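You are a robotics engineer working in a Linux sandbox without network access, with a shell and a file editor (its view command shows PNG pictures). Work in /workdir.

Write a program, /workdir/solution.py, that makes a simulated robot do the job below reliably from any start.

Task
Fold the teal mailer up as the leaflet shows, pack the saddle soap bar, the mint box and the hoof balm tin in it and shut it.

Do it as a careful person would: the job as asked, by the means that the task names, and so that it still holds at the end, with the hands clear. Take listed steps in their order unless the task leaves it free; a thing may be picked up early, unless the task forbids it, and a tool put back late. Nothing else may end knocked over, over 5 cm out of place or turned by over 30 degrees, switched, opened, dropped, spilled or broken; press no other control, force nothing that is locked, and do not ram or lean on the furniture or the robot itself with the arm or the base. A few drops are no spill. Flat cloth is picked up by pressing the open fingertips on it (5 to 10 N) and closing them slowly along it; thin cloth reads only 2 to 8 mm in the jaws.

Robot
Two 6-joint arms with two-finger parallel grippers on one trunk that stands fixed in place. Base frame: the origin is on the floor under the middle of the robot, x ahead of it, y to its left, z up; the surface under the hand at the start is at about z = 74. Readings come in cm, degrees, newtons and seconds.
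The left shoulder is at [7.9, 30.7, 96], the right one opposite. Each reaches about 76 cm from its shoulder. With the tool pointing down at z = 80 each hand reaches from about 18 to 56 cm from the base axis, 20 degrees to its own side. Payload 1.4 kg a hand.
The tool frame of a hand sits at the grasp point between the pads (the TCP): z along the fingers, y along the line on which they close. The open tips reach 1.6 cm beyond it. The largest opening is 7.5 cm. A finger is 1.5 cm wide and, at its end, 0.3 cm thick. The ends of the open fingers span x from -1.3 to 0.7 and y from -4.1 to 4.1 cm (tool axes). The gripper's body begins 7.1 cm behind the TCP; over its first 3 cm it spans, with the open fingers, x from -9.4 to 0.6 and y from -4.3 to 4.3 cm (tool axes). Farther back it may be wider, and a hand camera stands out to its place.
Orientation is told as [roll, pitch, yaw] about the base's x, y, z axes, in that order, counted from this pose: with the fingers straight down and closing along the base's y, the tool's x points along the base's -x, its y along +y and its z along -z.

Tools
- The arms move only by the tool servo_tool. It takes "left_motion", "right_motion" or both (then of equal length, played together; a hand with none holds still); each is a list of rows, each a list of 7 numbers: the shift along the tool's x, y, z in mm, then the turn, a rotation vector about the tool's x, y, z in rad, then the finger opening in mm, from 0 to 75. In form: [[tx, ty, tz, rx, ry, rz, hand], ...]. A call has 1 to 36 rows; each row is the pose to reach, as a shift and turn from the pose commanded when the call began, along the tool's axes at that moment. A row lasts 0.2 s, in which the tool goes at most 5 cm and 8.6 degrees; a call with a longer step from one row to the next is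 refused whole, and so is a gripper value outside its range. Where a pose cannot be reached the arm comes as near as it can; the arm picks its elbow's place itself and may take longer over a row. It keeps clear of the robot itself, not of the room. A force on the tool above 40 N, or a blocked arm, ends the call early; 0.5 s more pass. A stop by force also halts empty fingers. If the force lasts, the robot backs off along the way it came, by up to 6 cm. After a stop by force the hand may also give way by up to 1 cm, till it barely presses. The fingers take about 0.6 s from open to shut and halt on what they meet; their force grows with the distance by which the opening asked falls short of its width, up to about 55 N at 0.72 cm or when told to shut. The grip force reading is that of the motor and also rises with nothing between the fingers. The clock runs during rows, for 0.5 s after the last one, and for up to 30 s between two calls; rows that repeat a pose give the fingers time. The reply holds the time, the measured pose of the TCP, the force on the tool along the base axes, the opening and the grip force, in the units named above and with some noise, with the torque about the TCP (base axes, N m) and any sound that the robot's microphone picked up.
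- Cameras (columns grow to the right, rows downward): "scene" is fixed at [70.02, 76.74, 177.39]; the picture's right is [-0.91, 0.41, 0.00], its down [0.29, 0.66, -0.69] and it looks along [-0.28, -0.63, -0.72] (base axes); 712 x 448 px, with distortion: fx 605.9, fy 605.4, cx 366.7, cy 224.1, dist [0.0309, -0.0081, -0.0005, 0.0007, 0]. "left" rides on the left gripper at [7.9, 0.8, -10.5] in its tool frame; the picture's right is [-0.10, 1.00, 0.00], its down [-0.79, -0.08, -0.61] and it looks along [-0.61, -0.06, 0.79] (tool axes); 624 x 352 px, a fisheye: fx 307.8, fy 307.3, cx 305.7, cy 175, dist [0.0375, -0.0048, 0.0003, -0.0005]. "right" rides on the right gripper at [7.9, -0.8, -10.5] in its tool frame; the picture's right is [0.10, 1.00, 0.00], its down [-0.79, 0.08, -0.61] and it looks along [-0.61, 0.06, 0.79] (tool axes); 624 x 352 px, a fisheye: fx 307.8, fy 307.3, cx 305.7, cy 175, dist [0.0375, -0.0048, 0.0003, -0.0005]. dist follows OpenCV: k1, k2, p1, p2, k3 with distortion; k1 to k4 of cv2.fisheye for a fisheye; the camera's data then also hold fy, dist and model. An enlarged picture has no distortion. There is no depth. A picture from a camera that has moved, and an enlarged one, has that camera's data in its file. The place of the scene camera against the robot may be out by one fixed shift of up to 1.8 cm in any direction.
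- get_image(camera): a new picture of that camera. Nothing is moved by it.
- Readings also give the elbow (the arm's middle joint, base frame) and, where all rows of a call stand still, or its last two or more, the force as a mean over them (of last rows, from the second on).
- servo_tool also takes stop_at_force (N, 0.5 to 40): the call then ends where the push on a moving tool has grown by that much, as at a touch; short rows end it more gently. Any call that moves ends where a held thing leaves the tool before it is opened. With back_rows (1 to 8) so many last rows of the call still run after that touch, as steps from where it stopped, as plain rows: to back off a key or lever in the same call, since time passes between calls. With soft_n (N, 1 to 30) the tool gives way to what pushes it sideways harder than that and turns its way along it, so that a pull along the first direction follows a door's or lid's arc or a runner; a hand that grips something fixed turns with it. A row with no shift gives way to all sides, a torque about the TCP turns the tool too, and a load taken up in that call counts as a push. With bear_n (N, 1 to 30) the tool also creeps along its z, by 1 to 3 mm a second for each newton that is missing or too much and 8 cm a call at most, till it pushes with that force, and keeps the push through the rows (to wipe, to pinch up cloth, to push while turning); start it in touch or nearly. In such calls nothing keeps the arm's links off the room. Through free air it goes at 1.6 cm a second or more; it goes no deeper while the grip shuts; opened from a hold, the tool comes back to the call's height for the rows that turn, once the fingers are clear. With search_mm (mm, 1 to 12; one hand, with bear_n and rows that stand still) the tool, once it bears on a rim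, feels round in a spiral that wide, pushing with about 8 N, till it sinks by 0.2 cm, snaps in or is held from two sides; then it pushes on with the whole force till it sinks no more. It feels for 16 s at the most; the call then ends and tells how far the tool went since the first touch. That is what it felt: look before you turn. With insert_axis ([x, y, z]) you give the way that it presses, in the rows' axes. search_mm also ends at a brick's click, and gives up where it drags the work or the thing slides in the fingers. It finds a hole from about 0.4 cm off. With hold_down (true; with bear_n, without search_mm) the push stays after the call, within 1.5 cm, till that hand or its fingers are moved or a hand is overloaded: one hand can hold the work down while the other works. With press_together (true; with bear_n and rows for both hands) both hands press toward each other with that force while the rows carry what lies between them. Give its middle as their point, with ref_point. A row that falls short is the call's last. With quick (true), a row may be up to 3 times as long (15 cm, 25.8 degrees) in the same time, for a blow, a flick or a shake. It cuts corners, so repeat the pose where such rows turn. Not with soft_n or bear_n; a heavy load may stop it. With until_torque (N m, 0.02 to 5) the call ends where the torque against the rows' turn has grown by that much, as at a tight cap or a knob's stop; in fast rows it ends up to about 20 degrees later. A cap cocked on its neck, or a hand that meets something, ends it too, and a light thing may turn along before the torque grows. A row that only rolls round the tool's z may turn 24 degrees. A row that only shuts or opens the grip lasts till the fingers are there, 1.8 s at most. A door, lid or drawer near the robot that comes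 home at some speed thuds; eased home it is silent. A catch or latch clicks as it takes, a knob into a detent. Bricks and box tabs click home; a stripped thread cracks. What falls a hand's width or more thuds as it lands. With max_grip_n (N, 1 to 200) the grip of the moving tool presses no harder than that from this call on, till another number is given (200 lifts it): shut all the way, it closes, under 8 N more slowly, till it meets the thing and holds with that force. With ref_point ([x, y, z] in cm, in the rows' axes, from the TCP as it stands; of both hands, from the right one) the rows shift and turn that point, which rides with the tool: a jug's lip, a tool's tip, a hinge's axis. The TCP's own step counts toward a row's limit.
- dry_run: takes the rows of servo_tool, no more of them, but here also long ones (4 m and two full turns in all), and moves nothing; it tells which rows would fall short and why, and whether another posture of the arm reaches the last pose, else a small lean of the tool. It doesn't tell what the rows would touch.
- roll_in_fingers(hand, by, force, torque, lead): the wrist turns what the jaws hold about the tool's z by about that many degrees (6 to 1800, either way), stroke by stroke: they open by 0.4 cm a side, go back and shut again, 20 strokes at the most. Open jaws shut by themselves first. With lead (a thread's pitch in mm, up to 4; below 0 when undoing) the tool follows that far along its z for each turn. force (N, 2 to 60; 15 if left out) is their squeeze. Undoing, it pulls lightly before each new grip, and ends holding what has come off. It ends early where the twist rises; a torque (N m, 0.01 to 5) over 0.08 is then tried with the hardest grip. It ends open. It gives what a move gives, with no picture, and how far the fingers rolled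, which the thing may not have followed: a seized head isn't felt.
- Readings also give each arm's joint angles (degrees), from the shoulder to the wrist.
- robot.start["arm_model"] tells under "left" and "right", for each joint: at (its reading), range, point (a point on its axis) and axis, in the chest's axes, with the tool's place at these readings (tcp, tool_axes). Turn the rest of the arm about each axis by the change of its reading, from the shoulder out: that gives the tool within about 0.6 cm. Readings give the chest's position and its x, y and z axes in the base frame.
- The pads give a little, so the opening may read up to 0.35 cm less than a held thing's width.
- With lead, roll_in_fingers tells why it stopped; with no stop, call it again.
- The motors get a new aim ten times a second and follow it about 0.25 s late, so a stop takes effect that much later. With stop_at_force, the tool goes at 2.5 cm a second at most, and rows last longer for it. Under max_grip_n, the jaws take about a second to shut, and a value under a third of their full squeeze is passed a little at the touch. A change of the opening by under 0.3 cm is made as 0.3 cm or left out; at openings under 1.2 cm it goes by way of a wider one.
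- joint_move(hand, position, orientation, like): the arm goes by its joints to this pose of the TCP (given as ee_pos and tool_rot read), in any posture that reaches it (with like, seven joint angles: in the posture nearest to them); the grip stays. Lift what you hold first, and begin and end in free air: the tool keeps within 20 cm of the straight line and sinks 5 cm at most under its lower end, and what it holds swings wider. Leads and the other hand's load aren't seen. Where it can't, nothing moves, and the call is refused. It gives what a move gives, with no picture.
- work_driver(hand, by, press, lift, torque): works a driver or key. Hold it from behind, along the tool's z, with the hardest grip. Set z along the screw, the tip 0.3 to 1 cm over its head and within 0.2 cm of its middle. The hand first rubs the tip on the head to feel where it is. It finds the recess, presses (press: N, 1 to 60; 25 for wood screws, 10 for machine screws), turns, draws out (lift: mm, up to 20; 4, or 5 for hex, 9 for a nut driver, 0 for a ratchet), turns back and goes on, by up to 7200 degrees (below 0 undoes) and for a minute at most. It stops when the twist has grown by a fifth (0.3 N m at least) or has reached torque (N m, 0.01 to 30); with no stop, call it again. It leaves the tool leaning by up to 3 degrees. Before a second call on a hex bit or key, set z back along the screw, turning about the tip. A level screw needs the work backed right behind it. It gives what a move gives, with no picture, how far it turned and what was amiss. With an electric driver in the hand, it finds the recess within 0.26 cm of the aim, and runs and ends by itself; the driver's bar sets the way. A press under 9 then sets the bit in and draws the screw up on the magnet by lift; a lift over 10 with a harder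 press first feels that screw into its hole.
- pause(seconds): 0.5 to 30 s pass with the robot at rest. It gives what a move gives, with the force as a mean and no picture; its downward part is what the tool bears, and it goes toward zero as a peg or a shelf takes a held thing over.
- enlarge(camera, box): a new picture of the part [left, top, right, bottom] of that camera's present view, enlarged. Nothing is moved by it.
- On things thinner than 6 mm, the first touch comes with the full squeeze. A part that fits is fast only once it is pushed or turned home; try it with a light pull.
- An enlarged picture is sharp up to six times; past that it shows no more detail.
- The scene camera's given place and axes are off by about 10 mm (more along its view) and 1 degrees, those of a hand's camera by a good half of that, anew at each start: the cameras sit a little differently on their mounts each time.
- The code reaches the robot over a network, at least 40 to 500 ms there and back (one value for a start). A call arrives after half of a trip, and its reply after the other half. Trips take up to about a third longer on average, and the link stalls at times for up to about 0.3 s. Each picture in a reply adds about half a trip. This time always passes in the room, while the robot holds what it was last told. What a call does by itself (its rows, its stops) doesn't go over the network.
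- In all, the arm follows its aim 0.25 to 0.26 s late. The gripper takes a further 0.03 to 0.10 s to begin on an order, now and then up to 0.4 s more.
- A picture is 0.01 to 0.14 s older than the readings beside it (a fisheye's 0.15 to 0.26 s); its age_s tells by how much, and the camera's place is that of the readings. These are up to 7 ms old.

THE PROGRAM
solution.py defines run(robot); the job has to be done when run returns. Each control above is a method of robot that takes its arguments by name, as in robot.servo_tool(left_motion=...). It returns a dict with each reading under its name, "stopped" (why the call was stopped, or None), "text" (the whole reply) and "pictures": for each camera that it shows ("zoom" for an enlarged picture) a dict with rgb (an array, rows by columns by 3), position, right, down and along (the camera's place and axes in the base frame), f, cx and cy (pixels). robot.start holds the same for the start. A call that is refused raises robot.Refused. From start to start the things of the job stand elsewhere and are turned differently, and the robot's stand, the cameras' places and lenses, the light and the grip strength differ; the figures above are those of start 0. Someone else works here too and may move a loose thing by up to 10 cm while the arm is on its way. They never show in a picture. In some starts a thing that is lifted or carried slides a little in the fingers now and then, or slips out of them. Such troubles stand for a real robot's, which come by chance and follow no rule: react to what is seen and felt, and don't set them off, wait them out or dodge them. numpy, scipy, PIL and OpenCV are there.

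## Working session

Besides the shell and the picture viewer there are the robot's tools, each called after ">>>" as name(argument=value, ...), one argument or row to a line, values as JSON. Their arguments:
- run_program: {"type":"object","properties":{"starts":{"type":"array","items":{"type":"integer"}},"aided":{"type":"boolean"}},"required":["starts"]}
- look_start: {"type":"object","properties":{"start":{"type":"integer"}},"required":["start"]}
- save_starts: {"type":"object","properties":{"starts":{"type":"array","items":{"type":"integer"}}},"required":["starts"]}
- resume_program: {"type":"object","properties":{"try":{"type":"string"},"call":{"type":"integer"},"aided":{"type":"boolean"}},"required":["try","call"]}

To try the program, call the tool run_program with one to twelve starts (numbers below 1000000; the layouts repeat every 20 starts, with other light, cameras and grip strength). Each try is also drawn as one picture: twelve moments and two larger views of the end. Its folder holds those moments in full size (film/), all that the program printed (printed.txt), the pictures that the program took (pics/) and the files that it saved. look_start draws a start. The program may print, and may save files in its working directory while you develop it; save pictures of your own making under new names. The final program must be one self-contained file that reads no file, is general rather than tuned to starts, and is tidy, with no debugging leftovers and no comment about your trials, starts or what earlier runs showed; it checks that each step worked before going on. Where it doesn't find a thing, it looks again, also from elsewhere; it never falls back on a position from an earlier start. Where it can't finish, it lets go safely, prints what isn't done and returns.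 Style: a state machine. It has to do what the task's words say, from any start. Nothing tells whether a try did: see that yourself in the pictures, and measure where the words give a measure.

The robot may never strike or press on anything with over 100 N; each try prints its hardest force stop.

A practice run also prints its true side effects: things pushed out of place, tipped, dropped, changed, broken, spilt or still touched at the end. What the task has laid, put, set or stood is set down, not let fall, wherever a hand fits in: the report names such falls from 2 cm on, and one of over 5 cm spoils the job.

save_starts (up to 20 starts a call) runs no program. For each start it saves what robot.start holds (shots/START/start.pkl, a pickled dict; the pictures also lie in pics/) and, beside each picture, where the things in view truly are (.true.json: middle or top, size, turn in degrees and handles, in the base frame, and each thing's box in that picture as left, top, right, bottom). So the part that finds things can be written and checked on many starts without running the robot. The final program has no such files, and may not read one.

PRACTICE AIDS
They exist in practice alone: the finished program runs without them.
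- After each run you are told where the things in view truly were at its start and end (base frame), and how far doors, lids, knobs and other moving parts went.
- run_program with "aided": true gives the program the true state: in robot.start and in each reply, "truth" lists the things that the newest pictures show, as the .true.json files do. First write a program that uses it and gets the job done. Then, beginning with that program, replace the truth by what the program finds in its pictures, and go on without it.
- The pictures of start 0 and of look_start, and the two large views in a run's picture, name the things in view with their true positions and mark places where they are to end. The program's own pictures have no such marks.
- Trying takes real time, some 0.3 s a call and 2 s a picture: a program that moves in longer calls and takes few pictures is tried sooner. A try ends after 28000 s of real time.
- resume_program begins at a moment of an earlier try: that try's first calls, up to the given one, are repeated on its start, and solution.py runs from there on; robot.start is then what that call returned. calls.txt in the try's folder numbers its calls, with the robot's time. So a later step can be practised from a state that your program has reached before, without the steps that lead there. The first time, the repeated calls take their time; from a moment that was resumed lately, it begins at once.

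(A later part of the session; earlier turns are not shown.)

>>> run_program(
  starts=[20,27,38,39,21,22,25,26,29,31,32,37],
  aided=true,
)

```text
start 20: the program ran to its end; ended at 1323 s after 553 calls; force stops 0; side effects: none; picture: runs/110_start20/film.png
truly, at the start (base frame, cm): teal mailer middle [23.3, -9.7, 74.1], turned -127.0 degrees; saddle soap bar middle [62.7, 8.7, 74.9], turned -147.0 degrees; teal mailer inside top [23.6, -10.0, 74.3], turned -127.0 degrees; mint box middle [42.1, 12.4, 74.8], turned 122.0 degrees; hoof balm tin middle [26.0, -44.4, 74.9], turned 56.0 degrees; teal mailer left inner wall middle [35.0, 5.7, 74.1], turned to -0.0 degrees (shut 90.0, open 0.0); teal mailer left wall top middle [33.0, 3.0, 74.1], turned to -0.0 degrees (shut 90.0, open 0.0); teal mailer right lid wing middle [30.1, -28.0, 74.1], turned to 0.0 degrees (shut 90.0, open 0.0); teal mailer lid middle [36.4, -19.7, 74.1], turned to -0.0 degrees (shut 90.0, open 0.0); teal mailer left outer wall middle [30.9, 0.2, 74.1], turned to -0.0 degrees (shut 90.0, open 0.0); teal mailer back wall middle [29.9, -14.7, 74.1], turned to -0.0 degrees (shut 90.0, open 0.0); teal mailer right back ear middle [23.0, -23.6, 74.1], turned to 0.0 degrees (shut 90.0, open 0.0); teal mailer left front ear middle [23.6, 4.2, 74.1], turned to -0.0 degrees (shut 90.0, open 0.0); teal mailer tuck flap middle [42.6, -24.4, 74.1], turned to -0.0 degrees (shut 90.0, open 0.0); teal mailer left back ear middle [36.6, -5.7, 74.1], turned to 0.0 degrees (shut 90.0, open 0.0); teal mailer left lid wing middle [42.8, -11.3, 74.1], turned to 0.0 degrees (shut 90.0, open 0.0)
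truly, at the end (base frame, cm): teal mailer middle [38.4, 5.9, 74.1], turned -89.0 degrees; teal mailer left wall top middle [38.2, 15.0, 80.5], turned to 80.8 degrees (shut 90.0, open 0.0); teal mailer right wall top middle [38.5, -3.1, 80.5], turned to 80.5 degrees (shut 90.0, open 0.0); teal mailer left lid wing middle [38.3, 14.2, 77.9], turned to 89.3 degrees (shut 90.0, open 0.0); teal mailer right lid wing middle [38.7, -2.2, 77.9], turned to 92.1 degrees (shut 90.0, open 0.0); teal mailer right outer wall middle [38.6, -3.4, 77.3], turned to 89.6 degrees (shut 90.0, open 0.0); teal mailer left outer wall middle [38.2, 15.3, 77.3], turned to 89.6 degrees (shut 90.0, open 0.0); teal mailer left inner wall middle [38.2, 14.6, 77.5], turned to 98.4 degrees (shut 90.0, open 0.0); teal mailer right inner wall middle [38.5, -2.7, 77.5], turned to 98.8 degrees (shut 90.0, open 0.0); teal mailer lid middle [38.4, 5.9, 80.2], turned to 91.4 degrees (shut 90.0, open 0.0); teal mailer front wall middle [33.2, 5.8, 77.3], turned to 89.2 degrees (shut 90.0, open 0.0); teal mailer tuck flap middle [33.5, 5.8, 77.2], turned to 88.2 degrees (shut 90.0, open 0.0); teal mailer back wall middle [43.4, 6.0, 77.3], turned to 91.2 degrees (shut 90.0, open 0.0); mailer leaflet middle [58.5, -38.4, 87.3], turned -137.0 degrees
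truly, parts that move: teal mailer left inner wall turns from 90 (shut) to 0 (open) degrees: -0 at the start, -0 to 106.1 on the way, 98.4 at the end; teal mailer left wall top turns from 90 (shut) to 0 (open) degrees: -0 at the start, -0.1 to 99.3 on the way, 80.8 at the end; teal mailer right lid wing turns from 90 (shut) to 0 (open) degrees: 0 at the start, 0 to 156 on the way, 92.1 at the end; teal mailer lid turns from 90 (shut) to 0 (open) degrees: -0 at the start, -87.6 to 91.5 on the way, 91.4 at the end; teal mailer left outer wall turns from 90 (shut) to 0 (open) degrees: -0 at the start, -0 to 90.5 on the way, 89.6 at the end; teal mailer back wall turns from 90 (shut) to 0 (open) degrees: -0 at the start, -0.2 to 158.9 on the way, 91.2 at the end; teal mailer right back ear turns from 90 (shut) to 0 (open) degrees: 0 at the start, -70.7 to 159.1 on the way, 89.5 at the end; teal mailer left front ear turns from 90 (shut) to 0 (open) degrees: -0 at the start, -19 to 172 on the way, 89.5 at the end

start 27: the program ran to its end; ended at 1111 s after 528 calls; force stops 0; side effects: none; picture: runs/110_start27/film.png
truly, at the start (base frame, cm): teal mailer middle [38.3, -1.0, 74.1], turned -90.0 degrees; saddle soap bar middle [64.7, 21.2, 74.9], turned -48.0 degrees; teal mailer inside top [38.7, -1.0, 74.3], turned -90.0 degrees; mint box middle [52.5, 30.1, 74.8], turned 78.0 degrees; hoof balm tin middle [36.5, -51.7, 74.9], turned 162.0 degrees; teal mailer right front ear middle [30.0, -12.2, 74.1], turned to -0.0 degrees (shut 90.0, open 0.0); teal mailer right outer wall middle [38.2, -13.5, 74.1], turned to -0.0 degrees (shut 90.0, open 0.0); teal mailer right wall top middle [38.2, -17.0, 74.1], turned to -0.0 degrees (shut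 90.0, open 0.0); teal mailer front wall middle [30.0, -0.9, 74.1], turned to 0.0 degrees (shut 90.0, open 0.0); teal mailer right inner wall middle [38.2, -20.4, 74.1], turned to -0.0 degrees (shut 90.0, open 0.0); teal mailer right back ear middle [46.4, -12.3, 74.1], turned to 0.0 degrees (shut 90.0, open 0.0); teal mailer back wall middle [46.6, -1.0, 74.1], turned to -0.0 degrees (shut 90.0, open 0.0); teal mailer left front ear middle [30.2, 10.3, 74.1], turned to -0.0 degrees (shut 90.0, open 0.0); teal mailer right lid wing middle [54.6, -11.6, 74.1], turned to 0.0 degrees (shut 90.0, open 0.0); teal mailer left outer wall middle [38.3, 11.5, 74.1], turned to -0.0 degrees (shut 90.0, open 0.0); teal mailer lid middle [54.7, -1.1, 74.1], turned to -0.0 degrees (shut 90.0, open 0.0)
truly, at the end (base frame, cm): teal mailer right wall top middle [39.6, -9.9, 80.5], turned to 81.5 degrees (shut 90.0, open 0.0); teal mailer left wall top middle [39.7, 8.2, 80.5], turned to 82.2 degrees (shut 90.0, open 0.0); teal mailer right lid wing middle [39.7, -9.1, 77.9], turned to 89.2 degrees (shut 90.0, open 0.0); teal mailer right outer wall middle [39.6, -10.2, 77.3], turned to 89.6 degrees (shut 90.0, open 0.0); teal mailer right inner wall middle [39.6, -9.5, 77.5], turned to 97.8 degrees (shut 90.0, open 0.0); teal mailer left lid wing middle [39.8, 7.3, 77.9], turned to 92.8 degrees (shut 90.0, open 0.0); teal mailer left outer wall middle [39.7, 8.5, 77.3], turned to 89.6 degrees (shut 90.0, open 0.0); teal mailer left inner wall middle [39.7, 7.8, 77.5], turned to 97.1 degrees (shut 90.0, open 0.0); teal mailer lid middle [39.7, -0.8, 80.2], turned to 91.3 degrees (shut 90.0, open 0.0); teal mailer front wall middle [34.4, -0.8, 77.3], turned to 89.2 degrees (shut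 90.0, open 0.0); teal mailer tuck flap middle [34.7, -0.8, 77.2], turned to 88.3 degrees (shut 90.0, open 0.0); teal mailer back wall middle [44.7, -0.9, 77.3], turned to 91.2 degrees (shut 90.0, open 0.0)
truly, parts that move: teal mailer right front ear turns from 90 (shut) to 0 (open) degrees: -0 at the start, -56 to 172 on the way, 89.5 at the end; teal mailer right outer wall turns from 90 (shut) to 0 (open) degrees: -0 at the start, -0 to 90.7 on the way, 89.6 at the end; teal mailer right wall top turns from 90 (shut) to 0 (open) degrees: -0 at the start, -0 to 98.4 on the way, 81.5 at the end; teal mailer front wall turns from 90 (shut) to 0 (open) degrees: 0 at the start, 0 to 154.3 on the way, 89.2 at the end; teal mailer right inner wall turns from 90 (shut) to 0 (open) degrees: -0 at the start, -0 to 105.5 on the way, 97.8 at the end; teal mailer right back ear turns from 90 (shut) to 0 (open) degrees: 0 at the start, -47.1 to 150.2 on the way, 89.5 at the end; teal mailer back wall turns from 90 (shut) to 0 (open) degrees: -0 at the start, -0.1 to 152 on the way, 91.2 at the end; teal mailer left front ear turns from 90 (shut) to 0 (open) degrees: -0 at the start, -56 to 172 on the way, 89.5 at the end

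start 38: the program ran to its end; ended at 1314 s after 560 calls; force stops 0; side effects: none; picture: runs/110_start38/film.png
truly, at the start (base frame, cm): teal mailer middle [33.8, -4.7, 74.1], turned -107.0 degrees; saddle soap bar middle [42.0, 40.4, 74.9], turned -2.0 degrees; teal mailer inside top [34.2, -4.8, 74.3], turned -107.0 degrees; mint box middle [47.9, 28.2, 74.8], turned 167.0 degrees; hoof balm tin middle [42.9, -27.9, 74.9], turned 173.0 degrees; teal mailer front wall middle [25.9, -2.3, 74.1], turned to 0.0 degrees (shut 90.0, open 0.0); teal mailer back wall middle [41.8, -7.0, 74.1], turned to -0.0 degrees (shut 90.0, open 0.0); teal mailer right outer wall middle [30.2, -16.6, 74.1], turned to -0.0 degrees (shut 90.0, open 0.0); teal mailer right front ear middle [22.8, -13.1, 74.1], turned to -0.0 degrees (shut 90.0, open 0.0); teal mailer right back ear middle [38.4, -17.8, 74.1], turned to 0.0 degrees (shut 90.0, open 0.0); teal mailer left front ear middle [29.3, 8.5, 74.1], turned to -0.0 degrees (shut 90.0, open 0.0); teal mailer right wall top middle [29.2, -20.0, 74.1], turned to -0.0 degrees (shut 90.0, open 0.0); teal mailer left inner wall middle [39.4, 13.9, 74.1], turned to -0.0 degrees (shut 90.0, open 0.0); teal mailer left wall top middle [38.4, 10.7, 74.1], turned to -0.0 degrees (shut 90.0, open 0.0); teal mailer left outer wall middle [37.4, 7.3, 74.1], turned to -0.0 degrees (shut 90.0, open 0.0); teal mailer right inner wall middle [28.3, -23.2, 74.1], turned to -0.0 degrees (shut 90.0, open 0.0)
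truly, at the end (base frame, cm): teal mailer middle [39.3, -0.5, 74.1], turned -93.0 degrees; teal mailer left wall top middle [39.7, 8.5, 80.5], turned to 87.3 degrees (shut 90.0, open 0.0); teal mailer right wall top middle [38.9, -9.5, 80.5], turned to 80.1 degrees (shut 90.0, open 0.0); teal mailer left lid wing middle [39.9, 7.7, 77.9], turned to 90.0 degrees (shut 90.0, open 0.0); teal mailer left outer wall middle [39.8, 8.9, 77.3], turned to 89.6 degrees (shut 90.0, open 0.0); teal mailer right lid wing middle [39.1, -8.6, 77.9], turned to 92.6 degrees (shut 90.0, open 0.0); teal mailer right outer wall middle [38.9, -9.8, 77.3], turned to 89.6 degrees (shut 90.0, open 0.0); teal mailer left inner wall middle [39.7, 8.2, 77.4], turned to 92.1 degrees (shut 90.0, open 0.0); teal mailer right inner wall middle [38.9, -9.1, 77.5], turned to 99.2 degrees (shut 90.0, open 0.0); teal mailer lid middle [39.3, -0.5, 80.2], turned to 91.4 degrees (shut 90.0, open 0.0); teal mailer front wall middle [34.1, -0.2, 77.3], turned to 89.2 degrees (shut 90.0, open 0.0); teal mailer tuck flap middle [34.4, -0.2, 77.2], turned to 88.2 degrees (shut 90.0, open 0.0); teal mailer back wall middle [44.4, -0.7, 77.3], turned to 91.2 degrees (shut 90.0, open 0.0); mailer leaflet middle [73.7, -9.1, 87.3], turned -87.0 degrees
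truly, parts that move: teal mailer front wall turns from 90 (shut) to 0 (open) degrees: 0 at the start, 0 to 149 on the way, 89.2 at the end; teal mailer back wall turns from 90 (shut) to 0 (open) degrees: -0 at the start, -0.1 to 151.7 on the way, 91.2 at the end; teal mailer right outer wall turns from 90 (shut) to 0 (open) degrees: -0 at the start, -0 to 90.7 on the way, 89.6 at the end; teal mailer right front ear turns from 90 (shut) to 0 (open) degrees: -0 at the start, -35.9 to 172 on the way, 89.5 at the end; teal mailer right back ear turns from 90 (shut) to 0 (open) degrees: 0 at the start, -46 to 151.7 on the way, 89.5 at the end; teal mailer left front ear turns from 90 (shut) to 0 (open) degrees: -0 at the start, -35.9 to 167.1 on the way, 89.4 at the end; teal mailer right wall top turns from 90 (shut) to 0 (open) degrees: -0 at the start, -0 to 92.1 on the way, 80.1 at the end; teal mailer left inner wall turns from 90 (shut) to 0 (open) degrees: -0 at the start, -0 to 107.6 on the way, 92.1 at the end

start 39: the program ran to its end; ended at 1182 s after 566 calls; force stops 0; side effects: none; picture: runs/110_start39/film.png
truly, at the start (base frame, cm): teal mailer middle [31.1, -5.0, 74.1], turned -55.0 degrees; saddle soap bar middle [44.6, 19.3, 74.9], turned 72.0 degrees; teal mailer inside top [31.5, -4.8, 74.3], turned -55.0 degrees; mint box middle [59.2, 32.8, 74.8], turned 110.0 degrees; hoof balm tin middle [45.3, -36.8, 74.9], turned 26.0 degrees; teal mailer front wall middle [24.4, -9.8, 74.1], turned to 0.0 degrees (shut 90.0, open 0.0); teal mailer right front ear middle [31.0, -18.9, 74.1], turned to -0.0 degrees (shut 90.0, open 0.0); teal mailer right outer wall middle [38.4, -15.2, 74.1], turned to -0.0 degrees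 (shut 90.0, open 0.0); teal mailer right wall top middle [40.4, -18.0, 74.1], turned to -0.0 degrees (shut 90.0, open 0.0); teal mailer right back ear middle [44.3, -9.5, 74.1], turned to 0.0 degrees (shut 90.0, open 0.0); teal mailer back wall middle [37.9, -0.2, 74.1], turned to -0.0 degrees (shut 90.0, open 0.0); teal mailer right inner wall middle [42.4, -20.8, 74.1], turned to -0.0 degrees (shut 90.0, open 0.0); teal mailer left front ear middle [18.0, -0.6, 74.1], turned to -0.0 degrees (shut 90.0, open 0.0); teal mailer left outer wall middle [23.9, 5.2, 74.1], turned to -0.0 degrees (shut 90.0, open 0.0); teal mailer left back ear middle [31.3, 8.9, 74.1], turned to 0.0 degrees (shut 90.0, open 0.0); teal mailer right lid wing middle [50.6, -4.1, 74.1], turned to 0.0 degrees (shut 90.0, open 0.0)
truly, at the end (base frame, cm): teal mailer left wall top middle [38.4, 8.4, 80.5], turned to 80.3 degrees (shut 90.0, open 0.0); teal mailer right wall top middle [38.3, -9.6, 80.5], turned to 80.8 degrees (shut 90.0, open 0.0); teal mailer left lid wing middle [38.5, 7.6, 77.9], turned to 89.1 degrees (shut 90.0, open 0.0); teal mailer left outer wall middle [38.4, 8.7, 77.3], turned to 89.6 degrees (shut 90.0, open 0.0); teal mailer right lid wing middle [38.4, -8.7, 77.9], turned to 92.7 degrees (shut 90.0, open 0.0); teal mailer left inner wall middle [38.4, 8.0, 77.5], turned to 98.9 degrees (shut 90.0, open 0.0); teal mailer right outer wall middle [38.3, -10.0, 77.3], turned to 89.6 degrees (shut 90.0, open 0.0); teal mailer right inner wall middle [38.3, -9.3, 77.5], turned to 98.5 degrees (shut 90.0, open 0.0); teal mailer lid middle [38.4, -0.6, 80.2], turned to 91.4 degrees (shut 90.0, open 0.0); teal mailer front wall middle [33.1, -0.6, 77.3], turned to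 89.2 degrees (shut 90.0, open 0.0); teal mailer tuck flap middle [33.4, -0.6, 77.2], turned to 88.2 degrees (shut 90.0, open 0.0); teal mailer back wall middle [43.4, -0.6, 77.3], turned to 91.2 degrees (shut 90.0, open 0.0); mailer leaflet middle [74.5, -7.3, 87.3], turned -94.0 degrees
truly, parts that move: teal mailer front wall turns from 90 (shut) to 0 (open) degrees: 0 at the start, 0 to 142.7 on the way, 89.2 at the end; teal mailer right front ear turns from 90 (shut) to 0 (open) degrees: -0 at the start, -17.4 to 172 on the way, 89.5 at the end; teal mailer right outer wall turns from 90 (shut) to 0 (open) degrees: -0 at the start, -0 to 90.7 on the way, 89.6 at the end; teal mailer right wall top turns from 90 (shut) to 0 (open) degrees: -0 at the start, -0 to 98.7 on the way, 80.8 at the end; teal mailer right back ear turns from 90 (shut) to 0 (open) degrees: 0 at the start, -58.3 to 158.7 on the way, 89.5 at the end; teal mailer back wall turns from 90 (shut) to 0 (open) degrees: -0 at the start, -0.1 to 155.1 on the way, 91.2 at the end; teal mailer right inner wall turns from 90 (shut) to 0 (open) degrees: -0 at the start, -0 to 103.6 on the way, 98.5 at the end; teal mailer left front ear turns from 90 (shut) to 0 (open) degrees: -0 at the start, -17.4 to 171.7 on the way, 89.5 at the end

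start 21: the program ran to its end; ended at 1121 s after 525 calls; force stops 0; side effects: none; picture: runs/110_start21/film.png
truly, at the start (base frame, cm): teal mailer middle [22.1, -4.3, 74.1], turned -105.0 degrees; saddle soap bar middle [38.5, 22.3, 74.9], turned -6.0 degrees; teal mailer inside top [22.5, -4.4, 74.3], turned -105.0 degrees; mint box middle [20.4, 25.9, 74.8], turned -141.0 degrees; hoof balm tin middle [37.0, -32.6, 74.9], turned 38.0 degrees; teal mailer back wall middle [30.2, -6.5, 74.1], turned to -0.0 degrees (shut 90.0, open 0.0); teal mailer right back ear middle [27.2, -17.3, 74.1], turned to 0.0 degrees (shut 90.0, open 0.0); teal mailer right lid wing middle [35.4, -18.7, 74.1], turned to 0.0 degrees (shut 90.0, open 0.0); teal mailer lid middle [38.0, -8.5, 74.1], turned to -0.0 degrees (shut 90.0, open 0.0); teal mailer right outer wall middle [19.0, -16.4, 74.1], turned to -0.0 degrees (shut 90.0, open 0.0); teal mailer tuck flap middle [45.6, -10.5, 74.1], turned to -0.0 degrees (shut 90.0, open 0.0); teal mailer right wall top middle [18.1, -19.8, 74.1], turned to -0.0 degrees (shut 90.0, open 0.0); teal mailer left inner wall middle [27.1, 14.4, 74.1], turned to -0.0 degrees (shut 90.0, open 0.0); teal mailer left back ear middle [32.9, 4.5, 74.1], turned to 0.0 degrees (shut 90.0, open 0.0); teal mailer left lid wing middle [40.7, 1.6, 74.1], turned to 0.0 degrees (shut 90.0, open 0.0); teal mailer left wall top middle [26.2, 11.1, 74.1], turned to -0.0 degrees (shut 90.0, open 0.0)
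truly, at the end (base frame, cm): teal mailer middle [40.1, -1.5, 74.1], turned -94.0 degrees; teal mailer right wall top middle [39.5, -10.5, 80.5], turned to 80.6 degrees (shut 90.0, open 0.0); teal mailer left wall top middle [40.8, 7.5, 80.5], turned to 79.8 degrees (shut 90.0, open 0.0); teal mailer left front ear middle [37.8, 7.7, 77.2], turned to 89.5 degrees (shut 90.0, open 0.0); teal mailer right lid wing middle [39.7, -9.7, 77.9], turned to 89.1 degrees (shut 90.0, open 0.0); teal mailer right outer wall middle [39.5, -10.8, 77.3], turned to 89.6 degrees (shut 90.0, open 0.0); teal mailer left lid wing middle [40.8, 6.7, 77.9], turned to 89.7 degrees (shut 90.0, open 0.0); teal mailer right inner wall middle [39.5, -10.1, 77.5], turned to 98.7 degrees (shut 90.0, open 0.0); teal mailer left outer wall middle [40.8, 7.8, 77.3], turned to 89.6 degrees (shut 90.0, open 0.0); teal mailer left inner wall middle [40.7, 7.1, 77.5], turned to 99.4 degrees (shut 90.0, open 0.0); teal mailer lid middle [40.1, -1.5, 80.2], turned to 91.4 degrees (shut 90.0, open 0.0); teal mailer front wall middle [34.9, -1.1, 77.3], turned to 89.2 degrees (shut 90.0, open 0.0); teal mailer tuck flap middle [35.2, -1.1, 77.2], turned to 88.2 degrees (shut 90.0, open 0.0); teal mailer back wall middle [45.2, -1.9, 77.3], turned to 91.2 degrees (shut 90.0, open 0.0); mailer leaflet middle [68.7, -10.5, 87.3], turned -86.0 degrees
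truly, parts that move: teal mailer back wall turns from 90 (shut) to 0 (open) degrees: -0 at the start, -0.2 to 157.5 on the way, 91.2 at the end; teal mailer right back ear turns from 90 (shut) to 0 (open) degrees: 0 at the start, -65.9 to 153.4 on the way, 89.5 at the end; teal mailer right lid wing turns from 90 (shut) to 0 (open) degrees: 0 at the start, 0 to 150.6 on the way, 89.1 at the end; teal mailer lid turns from 90 (shut) to 0 (open) degrees: -0 at the start, -84.9 to 91.5 on the way, 91.4 at the end; teal mailer right outer wall turns from 90 (shut) to 0 (open) degrees: -0 at the start, -0 to 90.6 on the way, 89.6 at the end; teal mailer tuck flap turns from 90 (shut) to 0 (open) degrees: -0 at the start, -0 to 143 on the way, 88.2 at the end; teal mailer right wall top turns from 90 (shut) to 0 (open) degrees: -0 at the start, -0 to 99.3 on the way, 80.6 at the end; teal mailer left inner wall turns from 90 (shut) to 0 (open) degrees: -0 at the start, -0 to 108.1 on the way, 99.4 at the end

start 22: the program ran to its end; ended at 1186 s after 577 calls; force stops 0; side effects: none; picture: runs/110_start22/film.png
truly, at the start (base frame, cm): teal mailer middle [34.2, 9.2, 74.1], turned -88.0 degrees; saddle soap bar middle [41.1, 51.0, 74.9], turned 147.0 degrees; teal mailer inside top [34.6, 9.2, 74.3], turned -88.0 degrees; mint box middle [48.9, 35.1, 74.8], turned 125.0 degrees; hoof balm tin middle [42.7, -18.8, 74.9], turned -44.0 degrees; teal mailer right front ear middle [26.5, -2.4, 74.1], turned to -0.0 degrees (shut 90.0, open 0.0); teal mailer front wall middle [26.0, 8.8, 74.1], turned to 0.0 degrees (shut 90.0, open 0.0); teal mailer right outer wall middle [34.7, -3.3, 74.1], turned to -0.0 degrees (shut 90.0, open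 0.0); teal mailer right wall top middle [34.8, -6.8, 74.1], turned to -0.0 degrees (shut 90.0, open 0.0); teal mailer right inner wall middle [35.0, -10.2, 74.1], turned to -0.0 degrees (shut 90.0, open 0.0); teal mailer right back ear middle [42.8, -1.8, 74.1], turned to 0.0 degrees (shut 90.0, open 0.0); teal mailer back wall middle [42.5, 9.5, 74.1], turned to -0.0 degrees (shut 90.0, open 0.0); teal mailer left inner wall middle [33.5, 28.5, 74.1], turned to -0.0 degrees (shut 90.0, open 0.0); teal mailer left front ear middle [25.7, 20.1, 74.1], turned to -0.0 degrees (shut 90.0, open 0.0); teal mailer left wall top middle [33.6, 25.1, 74.1], turned to -0.0 degrees (shut 90.0, open 0.0); teal mailer left outer wall middle [33.8, 21.6, 74.1], turned to -0.0 degrees (shut 90.0, open 0.0)
truly, at the end (base frame, cm): teal mailer middle [37.8, -1.0, 74.1], turned -90.0 degrees; hoof balm tin middle [39.9, -13.5, 74.9], turned 18.0 degrees; teal mailer right wall top middle [37.8, -10.0, 80.5], turned to 82.9 degrees (shut 90.0, open 0.0); teal mailer left wall top middle [37.9, 8.0, 80.5], turned to 82.5 degrees (shut 90.0, open 0.0); teal mailer right lid wing middle [37.9, -9.2, 77.9], turned to 90.6 degrees (shut 90.0, open 0.0); teal mailer right outer wall middle [37.8, -10.4, 77.3], turned to 89.6 degrees (shut 90.0, open 0.0); teal mailer right inner wall middle [37.8, -9.7, 77.5], turned to 96.4 degrees (shut 90.0, open 0.0); teal mailer left lid wing middle [38.0, 7.1, 77.9], turned to 93.3 degrees (shut 90.0, open 0.0); teal mailer left outer wall middle [37.9, 8.3, 77.3], turned to 89.6 degrees (shut 90.0, open 0.0); teal mailer left inner wall middle [37.9, 7.6, 77.5], turned to 96.7 degrees (shut 90.0, open 0.0); teal mailer lid middle [37.9, -1.0,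 80.2], turned to 91.4 degrees (shut 90.0, open 0.0); teal mailer front wall middle [32.6, -1.0, 77.3], turned to 89.2 degrees (shut 90.0, open 0.0); teal mailer back wall middle [42.9, -1.0, 77.3], turned to 91.2 degrees (shut 90.0, open 0.0); mailer leaflet middle [74.1, 5.2, 87.3], turned -98.0 degrees
truly, parts that move: teal mailer right front ear turns from 90 (shut) to 0 (open) degrees: -0 at the start, -40.5 to 163.6 on the way, 89.5 at the end; teal mailer front wall turns from 90 (shut) to 0 (open) degrees: 0 at the start, 0 to 150.1 on the way, 89.2 at the end; teal mailer right outer wall turns from 90 (shut) to 0 (open) degrees: -0 at the start, -0 to 90.5 on the way, 89.6 at the end; teal mailer right wall top turns from 90 (shut) to 0 (open) degrees: -0 at the start, -0.1 to 99.3 on the way, 82.9 at the end; teal mailer right inner wall turns from 90 (shut) to 0 (open) degrees: -0 at the start, -0 to 99.3 on the way, 96.4 at the end; teal mailer right back ear turns from 90 (shut) to 0 (open) degrees: 0 at the start, -65.5 to 152.4 on the way, 89.5 at the end; teal mailer back wall turns from 90 (shut) to 0 (open) degrees: -0 at the start, -0.2 to 157.4 on the way, 91.2 at the end; teal mailer left inner wall turns from 90 (shut) to 0 (open) degrees: -0 at the start, -0 to 99.2 on the way, 96.7 at the end

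start 25: the program ran to its end; ended at 1270 s after 583 calls; force stops 0; side effects: none; picture: runs/110_start25/film.png
truly, at the start (base frame, cm): teal mailer middle [28.3, 13.3, 74.1], turned -108.0 degrees; saddle soap bar middle [25.3, 42.3, 74.9], turned 121.0 degrees; teal mailer inside top [28.7, 13.2, 74.3], turned -108.0 degrees; mint box middle [46.2, 44.2, 74.8], turned 177.0 degrees; hoof balm tin middle [38.7, -12.9, 74.9], turned -73.0 degrees; teal mailer right outer wall middle [24.4, 1.4, 74.1], turned to -0.0 degrees (shut 90.0, open 0.0); teal mailer left front ear middle [24.1, 26.5, 74.1], turned to -0.0 degrees (shut 90.0, open 0.0); teal mailer right wall top middle [23.3, -1.9, 74.1], turned to -0.0 degrees (shut 90.0, open 0.0); teal mailer right back ear middle [32.6, 0.0, 74.1], turned to 0.0 degrees (shut 90.0, open 0.0); teal mailer left wall top middle [33.4, 28.5, 74.1], turned to -0.0 degrees (shut 90.0, open 0.0); teal mailer left outer wall middle [32.3, 25.2, 74.1], turned to -0.0 degrees (shut 90.0, open 0.0); teal mailer left inner wall middle [34.4, 31.7, 74.1], turned to -0.0 degrees (shut 90.0, open 0.0); teal mailer right front ear middle [17.1, 5.2, 74.1], turned to -0.0 degrees (shut 90.0, open 0.0); teal mailer right inner wall middle [22.3, -5.1, 74.1], turned to -0.0 degrees (shut 90.0, open 0.0); teal mailer back wall middle [36.2, 10.7, 74.1], turned to -0.0 degrees (shut 90.0, open 0.0); teal mailer front wall middle [20.5, 15.9, 74.1], turned to 0.0 degrees (shut 90.0, open 0.0)
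truly, at the end (base frame, cm): teal mailer middle [39.3, -0.2, 74.1], turned -92.0 degrees; teal mailer right wall top middle [39.0, -9.3, 80.5], turned to 81.7 degrees (shut 90.0, open 0.0); teal mailer left wall top middle [39.5, 8.8, 80.5], turned to 81.0 degrees (shut 90.0, open 0.0); teal mailer right lid wing middle [39.2, -8.5, 77.9], turned to 89.7 degrees (shut 90.0, open 0.0); teal mailer right outer wall middle [39.0, -9.6, 77.3], turned to 89.6 degrees (shut 90.0, open 0.0); teal mailer left lid wing middle [39.6, 7.9, 77.9], turned to 91.8 degrees (shut 90.0, open 0.0); teal mailer left outer wall middle [39.5, 9.1, 77.3], turned to 89.6 degrees (shut 90.0, open 0.0); teal mailer right inner wall middle [39.0, -8.9, 77.5], turned to 97.5 degrees (shut 90.0, open 0.0); teal mailer left inner wall middle [39.5, 8.4, 77.5], turned to 98.3 degrees (shut 90.0, open 0.0); teal mailer lid middle [39.3, -0.3, 80.2], turned to 91.4 degrees (shut 90.0, open 0.0); teal mailer front wall middle [34.1, -0.1, 77.3], turned to 89.2 degrees (shut 90.0, open 0.0); teal mailer tuck flap middle [34.4, -0.1, 77.2], turned to 88.2 degrees (shut 90.0, open 0.0); teal mailer back wall middle [44.3, -0.4, 77.3], turned to 91.2 degrees (shut 90.0, open 0.0); mailer leaflet middle [73.8, 5.1, 87.3], turned -91.0 degrees
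truly, parts that move: teal mailer right outer wall turns from 90 (shut) to 0 (open) degrees: -0 at the start, -0 to 90.4 on the way, 89.6 at the end; teal mailer left front ear turns from 90 (shut) to 0 (open) degrees: -0 at the start, -43.8 to 172 on the way, 89.5 at the end; teal mailer right wall top turns from 90 (shut) to 0 (open) degrees: -0 at the start, -0 to 99.3 on the way, 81.7 at the end; teal mailer right back ear turns from 90 (shut) to 0 (open) degrees: 0 at the start, -63 to 153.7 on the way, 89.5 at the end; teal mailer left wall top turns from 90 (shut) to 0 (open) degrees: -0 at the start, -0 to 99.5 on the way, 81 at the end; teal mailer left outer wall turns from 90 (shut) to 0 (open) degrees: -0 at the start, -0 to 90.4 on the way, 89.6 at the end; teal mailer left inner wall turns from 90 (shut) to 0 (open) degrees: -0 at the start, -0 to 106.6 on the way, 98.3 at the end; teal mailer right front ear turns from 90 (shut) to 0 (open) degrees: -0 at the start, -43.8 to 157.7 on the way, 89.5 at the end

start 26: the program ran to its end; ended at 1226 s after 626 calls; force stops 0; side effects: none; picture: runs/110_start26/film.png
truly, at the start (base frame, cm): teal mailer middle [37.4, 12.2, 74.1], turned -78.0 degrees; saddle soap bar middle [50.7, 35.1, 74.9], turned -104.0 degrees; teal mailer inside top [37.8, 12.3, 74.3], turned -78.0 degrees; mint box middle [44.7, 51.2, 74.8], turned -71.0 degrees; hoof balm tin middle [58.2, -5.8, 74.9], turned -14.0 degrees; teal mailer left inner wall middle [33.3, 31.2, 74.1], turned to -0.0 degrees (shut 90.0, open 0.0); teal mailer right front ear middle [31.8, -0.5, 74.1], turned to -0.0 degrees (shut 90.0, open 0.0); teal mailer left wall top middle [34.1, 27.9, 74.1], turned to -0.0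 degrees (shut 90.0, open 0.0); teal mailer left outer wall middle [34.8, 24.4, 74.1], turned to -0.0 degrees (shut 90.0, open 0.0); teal mailer left front ear middle [27.1, 21.5, 74.1], turned to -0.0 degrees (shut 90.0, open 0.0); teal mailer front wall middle [29.3, 10.5, 74.1], turned to 0.0 degrees (shut 90.0, open 0.0); teal mailer right outer wall middle [40.1, 0.0, 74.1], turned to -0.0 degrees (shut 90.0, open 0.0); teal mailer right wall top middle [40.8, -3.4, 74.1], turned to -0.0 degrees (shut 90.0, open 0.0); teal mailer left back ear middle [43.0, 24.9, 74.1], turned to 0.0 degrees (shut 90.0, open 0.0); teal mailer right inner wall middle [41.5, -6.7, 74.1], turned to -0.0 degrees (shut 90.0, open 0.0); teal mailer right back ear middle [47.8, 2.9, 74.1], turned to 0.0 degrees (shut 90.0, open 0.0)
truly, at the end (base frame, cm): teal mailer middle [39.6, -0.4, 74.1], turned -90.0 degrees; teal mailer right wall top middle [39.6, -9.4, 80.5], turned to 82.1 degrees (shut 90.0, open 0.0); teal mailer left wall top middle [39.5, 8.6, 80.5], turned to 85.5 degrees (shut 90.0, open 0.0); teal mailer right outer wall middle [39.6, -9.8, 77.3], turned to 89.6 degrees (shut 90.0, open 0.0); teal mailer left lid wing middle [39.7, 7.8, 77.9], turned to 89.6 degrees (shut 90.0, open 0.0); teal mailer left outer wall middle [39.5, 8.9, 77.3], turned to 89.6 degrees (shut 90.0, open 0.0); teal mailer right inner wall middle [39.6, -9.1, 77.5], turned to 97.2 degrees (shut 90.0, open 0.0); teal mailer left inner wall middle [39.5, 8.2, 77.4], turned to 93.9 degrees (shut 90.0, open 0.0); teal mailer lid middle [39.6, -0.4, 80.2], turned to 91.4 degrees (shut 90.0, open 0.0); teal mailer front wall middle [34.4, -0.4, 77.3], turned to 89.2 degrees (shut 90.0, open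 0.0); teal mailer back wall middle [44.7, -0.4, 77.3], turned to 91.2 degrees (shut 90.0, open 0.0)
truly, parts that move: teal mailer left inner wall turns from 90 (shut) to 0 (open) degrees: -0 at the start, -0 to 106.4 on the way, 93.9 at the end; teal mailer right front ear turns from 90 (shut) to 0 (open) degrees: -0 at the start, -41.7 to 169.4 on the way, 89.5 at the end; teal mailer left wall top turns from 90 (shut) to 0 (open) degrees: -0 at the start, -0 to 99.8 on the way, 85.5 at the end; teal mailer left outer wall turns from 90 (shut) to 0 (open) degrees: -0 at the start, -0 to 90.4 on the way, 89.6 at the end; teal mailer left front ear turns from 90 (shut) to 0 (open) degrees: -0 at the start, -41.7 to 165.6 on the way, 89.5 at the end; teal mailer front wall turns from 90 (shut) to 0 (open) degrees: 0 at the start, 0 to 150.4 on the way, 89.2 at the end; teal mailer right outer wall turns from 90 (shut) to 0 (open) degrees: -0 at the start, -0 to 90.6 on the way, 89.6 at the end; teal mailer right wall top turns from 90 (shut) to 0 (open) degrees: -0 at the start, -0 to 98.3 on the way, 82.1 at the end

start 29: the program ran to its end; ended at 1081 s after 505 calls; force stops 0; side effects: none; picture: runs/110_start29/film.png
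truly, at the start (base frame, cm): teal mailer middle [38.8, -2.6, 74.1], turned -107.0 degrees; saddle soap bar middle [60.5, 23.1, 74.9], turned -99.0 degrees; teal mailer inside top [39.2, -2.7, 74.3], turned -107.0 degrees; mint box middle [33.8, 27.1, 74.8], turned 114.0 degrees; hoof balm tin middle [32.7, -38.5, 74.9], turned -66.0 degrees; teal mailer right outer wall middle [35.1, -14.6, 74.1], turned to -0.0 degrees (shut 90.0, open 0.0); teal mailer right wall top middle [34.1, -17.9, 74.1], turned to -0.0 degrees (shut 90.0, open 0.0); teal mailer left front ear middle [34.3, 10.5, 74.1], turned to -0.0 degrees (shut 90.0, open 0.0); teal mailer right inner wall middle [33.1, -21.2, 74.1], turned to -0.0 degrees (shut 90.0, open 0.0); teal mailer right back ear middle [43.3, -15.8, 74.1], turned to 0.0 degrees (shut 90.0, open 0.0); teal mailer right front ear middle [27.7, -11.0, 74.1], turned to -0.0 degrees (shut 90.0, open 0.0); teal mailer left outer wall middle [42.4, 9.3, 74.1], turned to -0.0 degrees (shut 90.0, open 0.0); teal mailer front wall middle [30.9, -0.2, 74.1], turned to 0.0 degrees (shut 90.0, open 0.0); teal mailer left wall top middle [43.4, 12.7, 74.1], turned to -0.0 degrees (shut 90.0, open 0.0); teal mailer left inner wall middle [44.4, 15.9, 74.1], turned to -0.0 degrees (shut 90.0, open 0.0); teal mailer back wall middle [46.7, -5.1, 74.1], turned to -0.0 degrees (shut 90.0, open 0.0)
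truly, at the end (base frame, cm): teal mailer right wall top middle [40.4, -9.1, 80.5], turned to 81.8 degrees (shut 90.0, open 0.0); teal mailer left wall top middle [40.2, 9.0, 80.5], turned to 80.8 degrees (shut 90.0, open 0.0); teal mailer right lid wing middle [40.6, -8.3, 77.9], turned to 89.1 degrees (shut 90.0, open 0.0); teal mailer right outer wall middle [40.5, -9.4, 77.3], turned to 89.6 degrees (shut 90.0, open 0.0); teal mailer right inner wall middle [40.4, -8.7, 77.5], turned to 97.5 degrees (shut 90.0, open 0.0); teal mailer left lid wing middle [40.3, 8.2, 77.9], turned to 89.9 degrees (shut 90.0, open 0.0); teal mailer left outer wall middle [40.2, 9.3, 77.3], turned to 89.6 degrees (shut 90.0, open 0.0); teal mailer left inner wall middle [40.2, 8.6, 77.5], turned to 98.4 degrees (shut 90.0, open 0.0); teal mailer lid middle [40.3, 0.0, 80.2], turned to 91.4 degrees (shut 90.0, open 0.0); teal mailer front wall middle [35.1, -0.1, 77.3], turned to 89.2 degrees (shut 90.0, open 0.0); teal mailer tuck flap middle [35.4, -0.1, 77.2], turned to 88.1 degrees (shut 90.0, open 0.0); teal mailer back wall middle [45.4, 0.0, 77.3], turned to 91.2 degrees (shut 90.0, open 0.0)
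truly, parts that move: teal mailer right outer wall turns from 90 (shut) to 0 (open) degrees: -0 at the start, -0 to 90.4 on the way, 89.6 at the end; teal mailer right wall top turns from 90 (shut) to 0 (open) degrees: -0 at the start, -0 to 99.5 on the way, 81.8 at the end; teal mailer left front ear turns from 90 (shut) to 0 (open) degrees: -0 at the start, -44.3 to 167.4 on the way, 89.5 at the end; teal mailer right inner wall turns from 90 (shut) to 0 (open) degrees: -0 at the start, -0 to 107.1 on the way, 97.5 at the end; teal mailer right back ear turns from 90 (shut) to 0 (open) degrees: 0 at the start, -70.2 to 152.6 on the way, 89.5 at the end; teal mailer right front ear turns from 90 (shut) to 0 (open) degrees: -0 at the start, -44.3 to 172 on the way, 89.5 at the end; teal mailer left outer wall turns from 90 (shut) to 0 (open) degrees: -0 at the start, -0 to 90.5 on the way, 89.6 at the end; teal mailer front wall turns from 90 (shut) to 0 (open) degrees: 0 at the start, 0 to 151.1 on the way, 89.2 at the end

start 31: the program ran to its end; ended at 1249 s after 562 calls; force stops 0; side effects: none; picture: runs/110_start31/film.png
truly, at the start (base frame, cm): teal mailer middle [31.3, 6.3, 74.1], turned -56.0 degrees; saddle soap bar middle [34.2, 30.8, 74.9], turned 131.0 degrees; teal mailer inside top [31.7, 6.6, 74.3], turned -56.0 degrees; mint box middle [54.5, 30.1, 74.8], turned 165.0 degrees; hoof balm tin middle [41.6, -27.8, 74.9], turned -82.0 degrees; teal mailer right front ear middle [30.8, -7.6, 74.1], turned to -0.0 degrees (shut 90.0, open 0.0); teal mailer left back ear middle [31.9, 20.2, 74.1], turned to 0.0 degrees (shut 90.0, open 0.0); teal mailer right outer wall middle [38.3, -4.1, 74.1], turned to -0.0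 degrees (shut 90.0, open 0.0); teal mailer right wall top middle [40.2, -7.0, 74.1], turned to -0.0 degrees (shut 90.0, open 0.0); teal mailer left inner wall middle [20.6, 22.4, 74.1], turned to -0.0 degrees (shut 90.0, open 0.0); teal mailer left wall top middle [22.5, 19.6, 74.1], turned to -0.0 degrees (shut 90.0, open 0.0); teal mailer left lid wing middle [39.2, 24.2, 74.1], turned to 0.0 degrees (shut 90.0, open 0.0); teal mailer right inner wall middle [42.1, -9.8, 74.1], turned to -0.0 degrees (shut 90.0, open 0.0); teal mailer left outer wall middle [24.4, 16.7, 74.1], turned to -0.0 degrees (shut 90.0, open 0.0); teal mailer front wall middle [24.5, 1.7, 74.1], turned to 0.0 degrees (shut 90.0, open 0.0); teal mailer right back ear middle [44.4, 1.5, 74.1], turned to 0.0 degrees (shut 90.0, open 0.0)
truly, at the end (base frame, cm): teal mailer right wall top middle [38.3, -9.5, 80.5], turned to 80.7 degrees (shut 90.0, open 0.0); teal mailer left wall top middle [38.7, 8.5, 80.5], turned to 80.6 degrees (shut 90.0, open 0.0); teal mailer right front ear middle [35.4, -9.4, 77.2], turned to 89.5 degrees (shut 90.0, open 0.0); teal mailer right lid wing middle [38.5, -8.7, 77.9], turned to 89.5 degrees (shut 90.0, open 0.0); teal mailer right outer wall middle [38.3, -9.8, 77.3], turned to 89.6 degrees (shut 90.0, open 0.0); teal mailer right inner wall middle [38.3, -9.1, 77.5], turned to 98.6 degrees (shut 90.0, open 0.0); teal mailer left lid wing middle [38.8, 7.7, 77.9], turned to 90.5 degrees (shut 90.0, open 0.0); teal mailer left outer wall middle [38.7, 8.9, 77.3], turned to 89.6 degrees (shut 90.0, open 0.0); teal mailer left inner wall middle [38.7, 8.2, 77.5], turned to 98.6 degrees (shut 90.0, open 0.0); teal mailer lid middle [38.5, -0.5, 80.2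], turned to 91.4 degrees (shut 90.0, open 0.0); teal mailer front wall middle [33.3, -0.4, 77.3], turned to 89.2 degrees (shut 90.0, open 0.0); teal mailer back wall middle [43.6, -0.6, 77.3], turned to 91.2 degrees (shut 90.0, open 0.0); mailer leaflet middle [73.5, 5.6, 87.3], turned -87.0 degrees
truly, parts that move: teal mailer right front ear turns from 90 (shut) to 0 (open) degrees: -0 at the start, -38.1 to 170.8 on the way, 89.5 at the end; teal mailer left back ear turns from 90 (shut) to 0 (open) degrees: 0 at the start, -56.2 to 161.5 on the way, 89.5 at the end; teal mailer right outer wall turns from 90 (shut) to 0 (open) degrees: -0 at the start, -0 to 90.6 on the way, 89.6 at the end; teal mailer right wall top turns from 90 (shut) to 0 (open) degrees: -0 at the start, -0 to 98.8 on the way, 80.7 at the end; teal mailer left inner wall turns from 90 (shut) to 0 (open) degrees: -0 at the start, -0 to 105.9 on the way, 98.6 at the end; teal mailer left wall top turns from 90 (shut) to 0 (open) degrees: -0 at the start, -0 to 99.4 on the way, 80.6 at the end; teal mailer left lid wing turns from 90 (shut) to 0 (open) degrees: 0 at the start, 0 to 155.4 on the way, 90.5 at the end; teal mailer right inner wall turns from 90 (shut) to 0 (open) degrees: -0 at the start, -0 to 105.3 on the way, 98.6 at the end

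start 32: the program ran to its end; ended at 1142 s after 494 calls; force stops 0; side effects: none; picture: runs/110_start32/film.png
truly, at the start (base frame, cm): teal mailer middle [38.3, -12.6, 74.1], turned -62.0 degrees; saddle soap bar middle [57.2, 18.7, 74.9], turned -99.0 degrees; teal mailer inside top [38.7, -12.4, 74.3], turned -62.0 degrees; mint box middle [29.7, 22.5, 74.8], turned -146.0 degrees; hoof balm tin middle [38.4, -44.5, 74.9], turned 70.0 degrees; teal mailer left inner wall middle [29.2, 4.5, 74.1], turned to -0.0 degrees (shut 90.0, open 0.0); teal mailer left wall top middle [30.8, 1.5, 74.1], turned to -0.0 degrees (shut 90.0, open 0.0); teal mailer left outer wall middle [32.4, -1.6, 74.1], turned to -0.0 degrees (shut 90.0, open 0.0); teal mailer left front ear middle [25.8, -6.5, 74.1], turned to -0.0 degrees (shut 90.0, open 0.0); teal mailer left back ear middle [40.2, 1.2, 74.1], turned to 0.0 degrees (shut 90.0, open 0.0); teal mailer right front ear middle [36.4, -26.3, 74.1], turned to -0.0 degrees (shut 90.0, open 0.0); teal mailer front wall middle [31.0, -16.5, 74.1], turned to 0.0 degrees (shut 90.0, open 0.0); teal mailer right outer wall middle [44.2, -23.6, 74.1], turned to -0.0 degrees (shut 90.0, open 0.0); teal mailer left lid wing middle [47.8, 4.4, 74.1], turned to 0.0 degrees (shut 90.0, open 0.0); teal mailer right wall top middle [45.9, -26.7, 74.1], turned to -0.0 degrees (shut 90.0, open 0.0); teal mailer back wall middle [45.7, -8.6, 74.1], turned to -0.0 degrees (shut 90.0, open 0.0)
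truly, at the end (base frame, cm): teal mailer middle [40.7, -0.1, 74.1], turned -91.0 degrees; teal mailer right wall top middle [40.5, -9.1, 80.5], turned to 80.6 degrees (shut 90.0, open 0.0); teal mailer left wall top middle [40.9, 8.9, 80.5], turned to 79.6 degrees (shut 90.0, open 0.0); teal mailer left front ear middle [37.9, 9.0, 77.2], turned to 89.5 degrees (shut 90.0, open 0.0); teal mailer right lid wing middle [40.7, -8.3, 77.9], turned to 89.1 degrees (shut 90.0, open 0.0); teal mailer right outer wall middle [40.5, -9.4, 77.3], turned to 89.6 degrees (shut 90.0, open 0.0); teal mailer right inner wall middle [40.5, -8.7, 77.5], turned to 98.6 degrees (shut 90.0, open 0.0); teal mailer left lid wing middle [41.0, 8.1, 77.9], turned to 90.6 degrees (shut 90.0, open 0.0); teal mailer left outer wall middle [40.9, 9.2, 77.3], turned to 89.6 degrees (shut 90.0, open 0.0); teal mailer left inner wall middle [40.8, 8.5, 77.5], turned to 99.6 degrees (shut 90.0, open 0.0); teal mailer lid middle [40.7, -0.1, 80.2], turned to 91.4 degrees (shut 90.0, open 0.0); teal mailer front wall middle [35.5, 0.0, 77.3], turned to 89.2 degrees (shut 90.0, open 0.0); teal mailer tuck flap middle [35.8, 0.0, 77.2], turned to 88.1 degrees (shut 90.0, open 0.0); teal mailer back wall middle [45.8, -0.2, 77.3], turned to 91.2 degrees (shut 90.0, open 0.0); mailer leaflet middle [77.9, -3.8, 87.3], turned -91.0 degrees
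truly, parts that move: teal mailer left inner wall turns from 90 (shut) to 0 (open) degrees: -0 at the start, -0 to 107.9 on the way, 99.6 at the end; teal mailer left wall top turns from 90 (shut) to 0 (open) degrees: -0 at the start, -0 to 99.5 on the way, 79.6 at the end; teal mailer left outer wall turns from 90 (shut) to 0 (open) degrees: -0 at the start, -0 to 90.4 on the way, 89.6 at the end; teal mailer left front ear turns from 90 (shut) to 0 (open) degrees: -0 at the start, -55.5 to 172 on the way, 89.5 at the end; teal mailer left back ear turns from 90 (shut) to 0 (open) degrees: 0 at the start, -50.7 to 156.2 on the way, 89.5 at the end; teal mailer right front ear turns from 90 (shut) to 0 (open) degrees: -0 at the start, -55.5 to 171.2 on the way, 89.5 at the end; teal mailer front wall turns from 90 (shut) to 0 (open) degrees: 0 at the start, 0 to 154.2 on the way, 89.2 at the end; teal mailer right outer wall turns from 90 (shut) to 0 (open) degrees: -0 at the start, -0.1 to 90.7 on the way, 89.6 at the end

start 37: the program ran to its end; ended at 1083 s after 521 calls; force stops 0; side effects: none; picture: runs/110_start37/film.png
truly, at the start (base frame, cm): teal mailer middle [41.3, 3.2, 74.1], turned -95.0 degrees; saddle soap bar middle [66.3, 24.6, 74.9], turned -105.0 degrees; teal mailer inside top [41.7, 3.1, 74.3], turned -95.0 degrees; mint box middle [42.4, 34.7, 74.8], turned 145.0 degrees; hoof balm tin middle [41.2, -30.2, 74.9], turned -155.0 degrees; teal mailer left front ear middle [34.1, 15.1, 74.1], turned to -0.0 degrees (shut 90.0, open 0.0); teal mailer left outer wall middle [42.4, 15.6, 74.1], turned to -0.0 degrees (shut 90.0, open 0.0); teal mailer left wall top middle [42.7, 19.1, 74.1], turned to -0.0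 degrees (shut 90.0, open 0.0); teal mailer left inner wall middle [43.0, 22.5, 74.1], turned to -0.0 degrees (shut 90.0, open 0.0); teal mailer front wall middle [33.1, 3.9, 74.1], turned to 0.0 degrees (shut 90.0, open 0.0); teal mailer left back ear middle [50.4, 13.7, 74.1], turned to 0.0 degrees (shut 90.0, open 0.0); teal mailer right front ear middle [32.2, -7.3, 74.1], turned to -0.0 degrees (shut 90.0, open 0.0); teal mailer back wall middle [49.6, 2.5, 74.1], turned to -0.0 degrees (shut 90.0, open 0.0); teal mailer right outer wall middle [40.2, -9.3, 74.1], turned to -0.0 degrees (shut 90.0, open 0.0); teal mailer right wall top middle [39.9, -12.8, 74.1], turned to -0.0 degrees (shut 90.0, open 0.0); teal mailer right inner wall middle [39.6, -16.1, 74.1], turned to -0.0 degrees (shut 90.0, open 0.0)
truly, at the end (base frame, cm): teal mailer right wall top middle [38.6, -10.1, 80.5], turned to 81.4 degrees (shut 90.0, open 0.0); teal mailer left wall top middle [39.4, 7.9, 80.5], turned to 80.2 degrees (shut 90.0, open 0.0); teal mailer right lid wing middle [38.7, -9.3, 77.9], turned to 89.1 degrees (shut 90.0, open 0.0); teal mailer left lid wing middle [39.5, 7.0, 77.9], turned to 92.0 degrees (shut 90.0, open 0.0); teal mailer left outer wall middle [39.4, 8.2, 77.3], turned to 89.6 degrees (shut 90.0, open 0.0); teal mailer right outer wall middle [38.6, -10.4, 77.3], turned to 89.6 degrees (shut 90.0, open 0.0); teal mailer left inner wall middle [39.3, 7.5, 77.5], turned to 99.1 degrees (shut 90.0, open 0.0); teal mailer right inner wall middle [38.6, -9.7, 77.5], turned to 97.8 degrees (shut 90.0, open 0.0); teal mailer lid middle [39.0, -1.1, 80.2], turned to 91.4 degrees (shut 90.0, open 0.0); teal mailer front wall middle [33.8, -0.9, 77.3],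 turned to 89.2 degrees (shut 90.0, open 0.0); teal mailer tuck flap middle [34.1, -0.9, 77.2], turned to 88.2 degrees (shut 90.0, open 0.0); teal mailer back wall middle [44.0, -1.3, 77.3], turned to 91.2 degrees (shut 90.0, open 0.0)
truly, parts that move: teal mailer left front ear turns from 90 (shut) to 0 (open) degrees: -0 at the start, -35.1 to 172 on the way, 89.5 at the end; teal mailer left outer wall turns from 90 (shut) to 0 (open) degrees: -0 at the start, -0 to 90.6 on the way, 89.6 at the end; teal mailer left wall top turns from 90 (shut) to 0 (open) degrees: -0 at the start, -0 to 99.3 on the way, 80.2 at the end; teal mailer left inner wall turns from 90 (shut) to 0 (open) degrees: -0 at the start, -0 to 106.9 on the way, 99.1 at the end; teal mailer front wall turns from 90 (shut) to 0 (open) degrees: 0 at the start, 0 to 148.8 on the way, 89.2 at the end; teal mailer left back ear turns from 90 (shut) to 0 (open) degrees: 0 at the start, -71.2 to 164.4 on the way, 89.5 at the end; teal mailer right front ear turns from 90 (shut) to 0 (open) degrees: -0 at the start, -35.1 to 172 on the way, 89.5 at the end; teal mailer back wall turns from 90 (shut) to 0 (open) degrees: -0 at the start, -0.1 to 159 on the way, 91.2 at the end
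```

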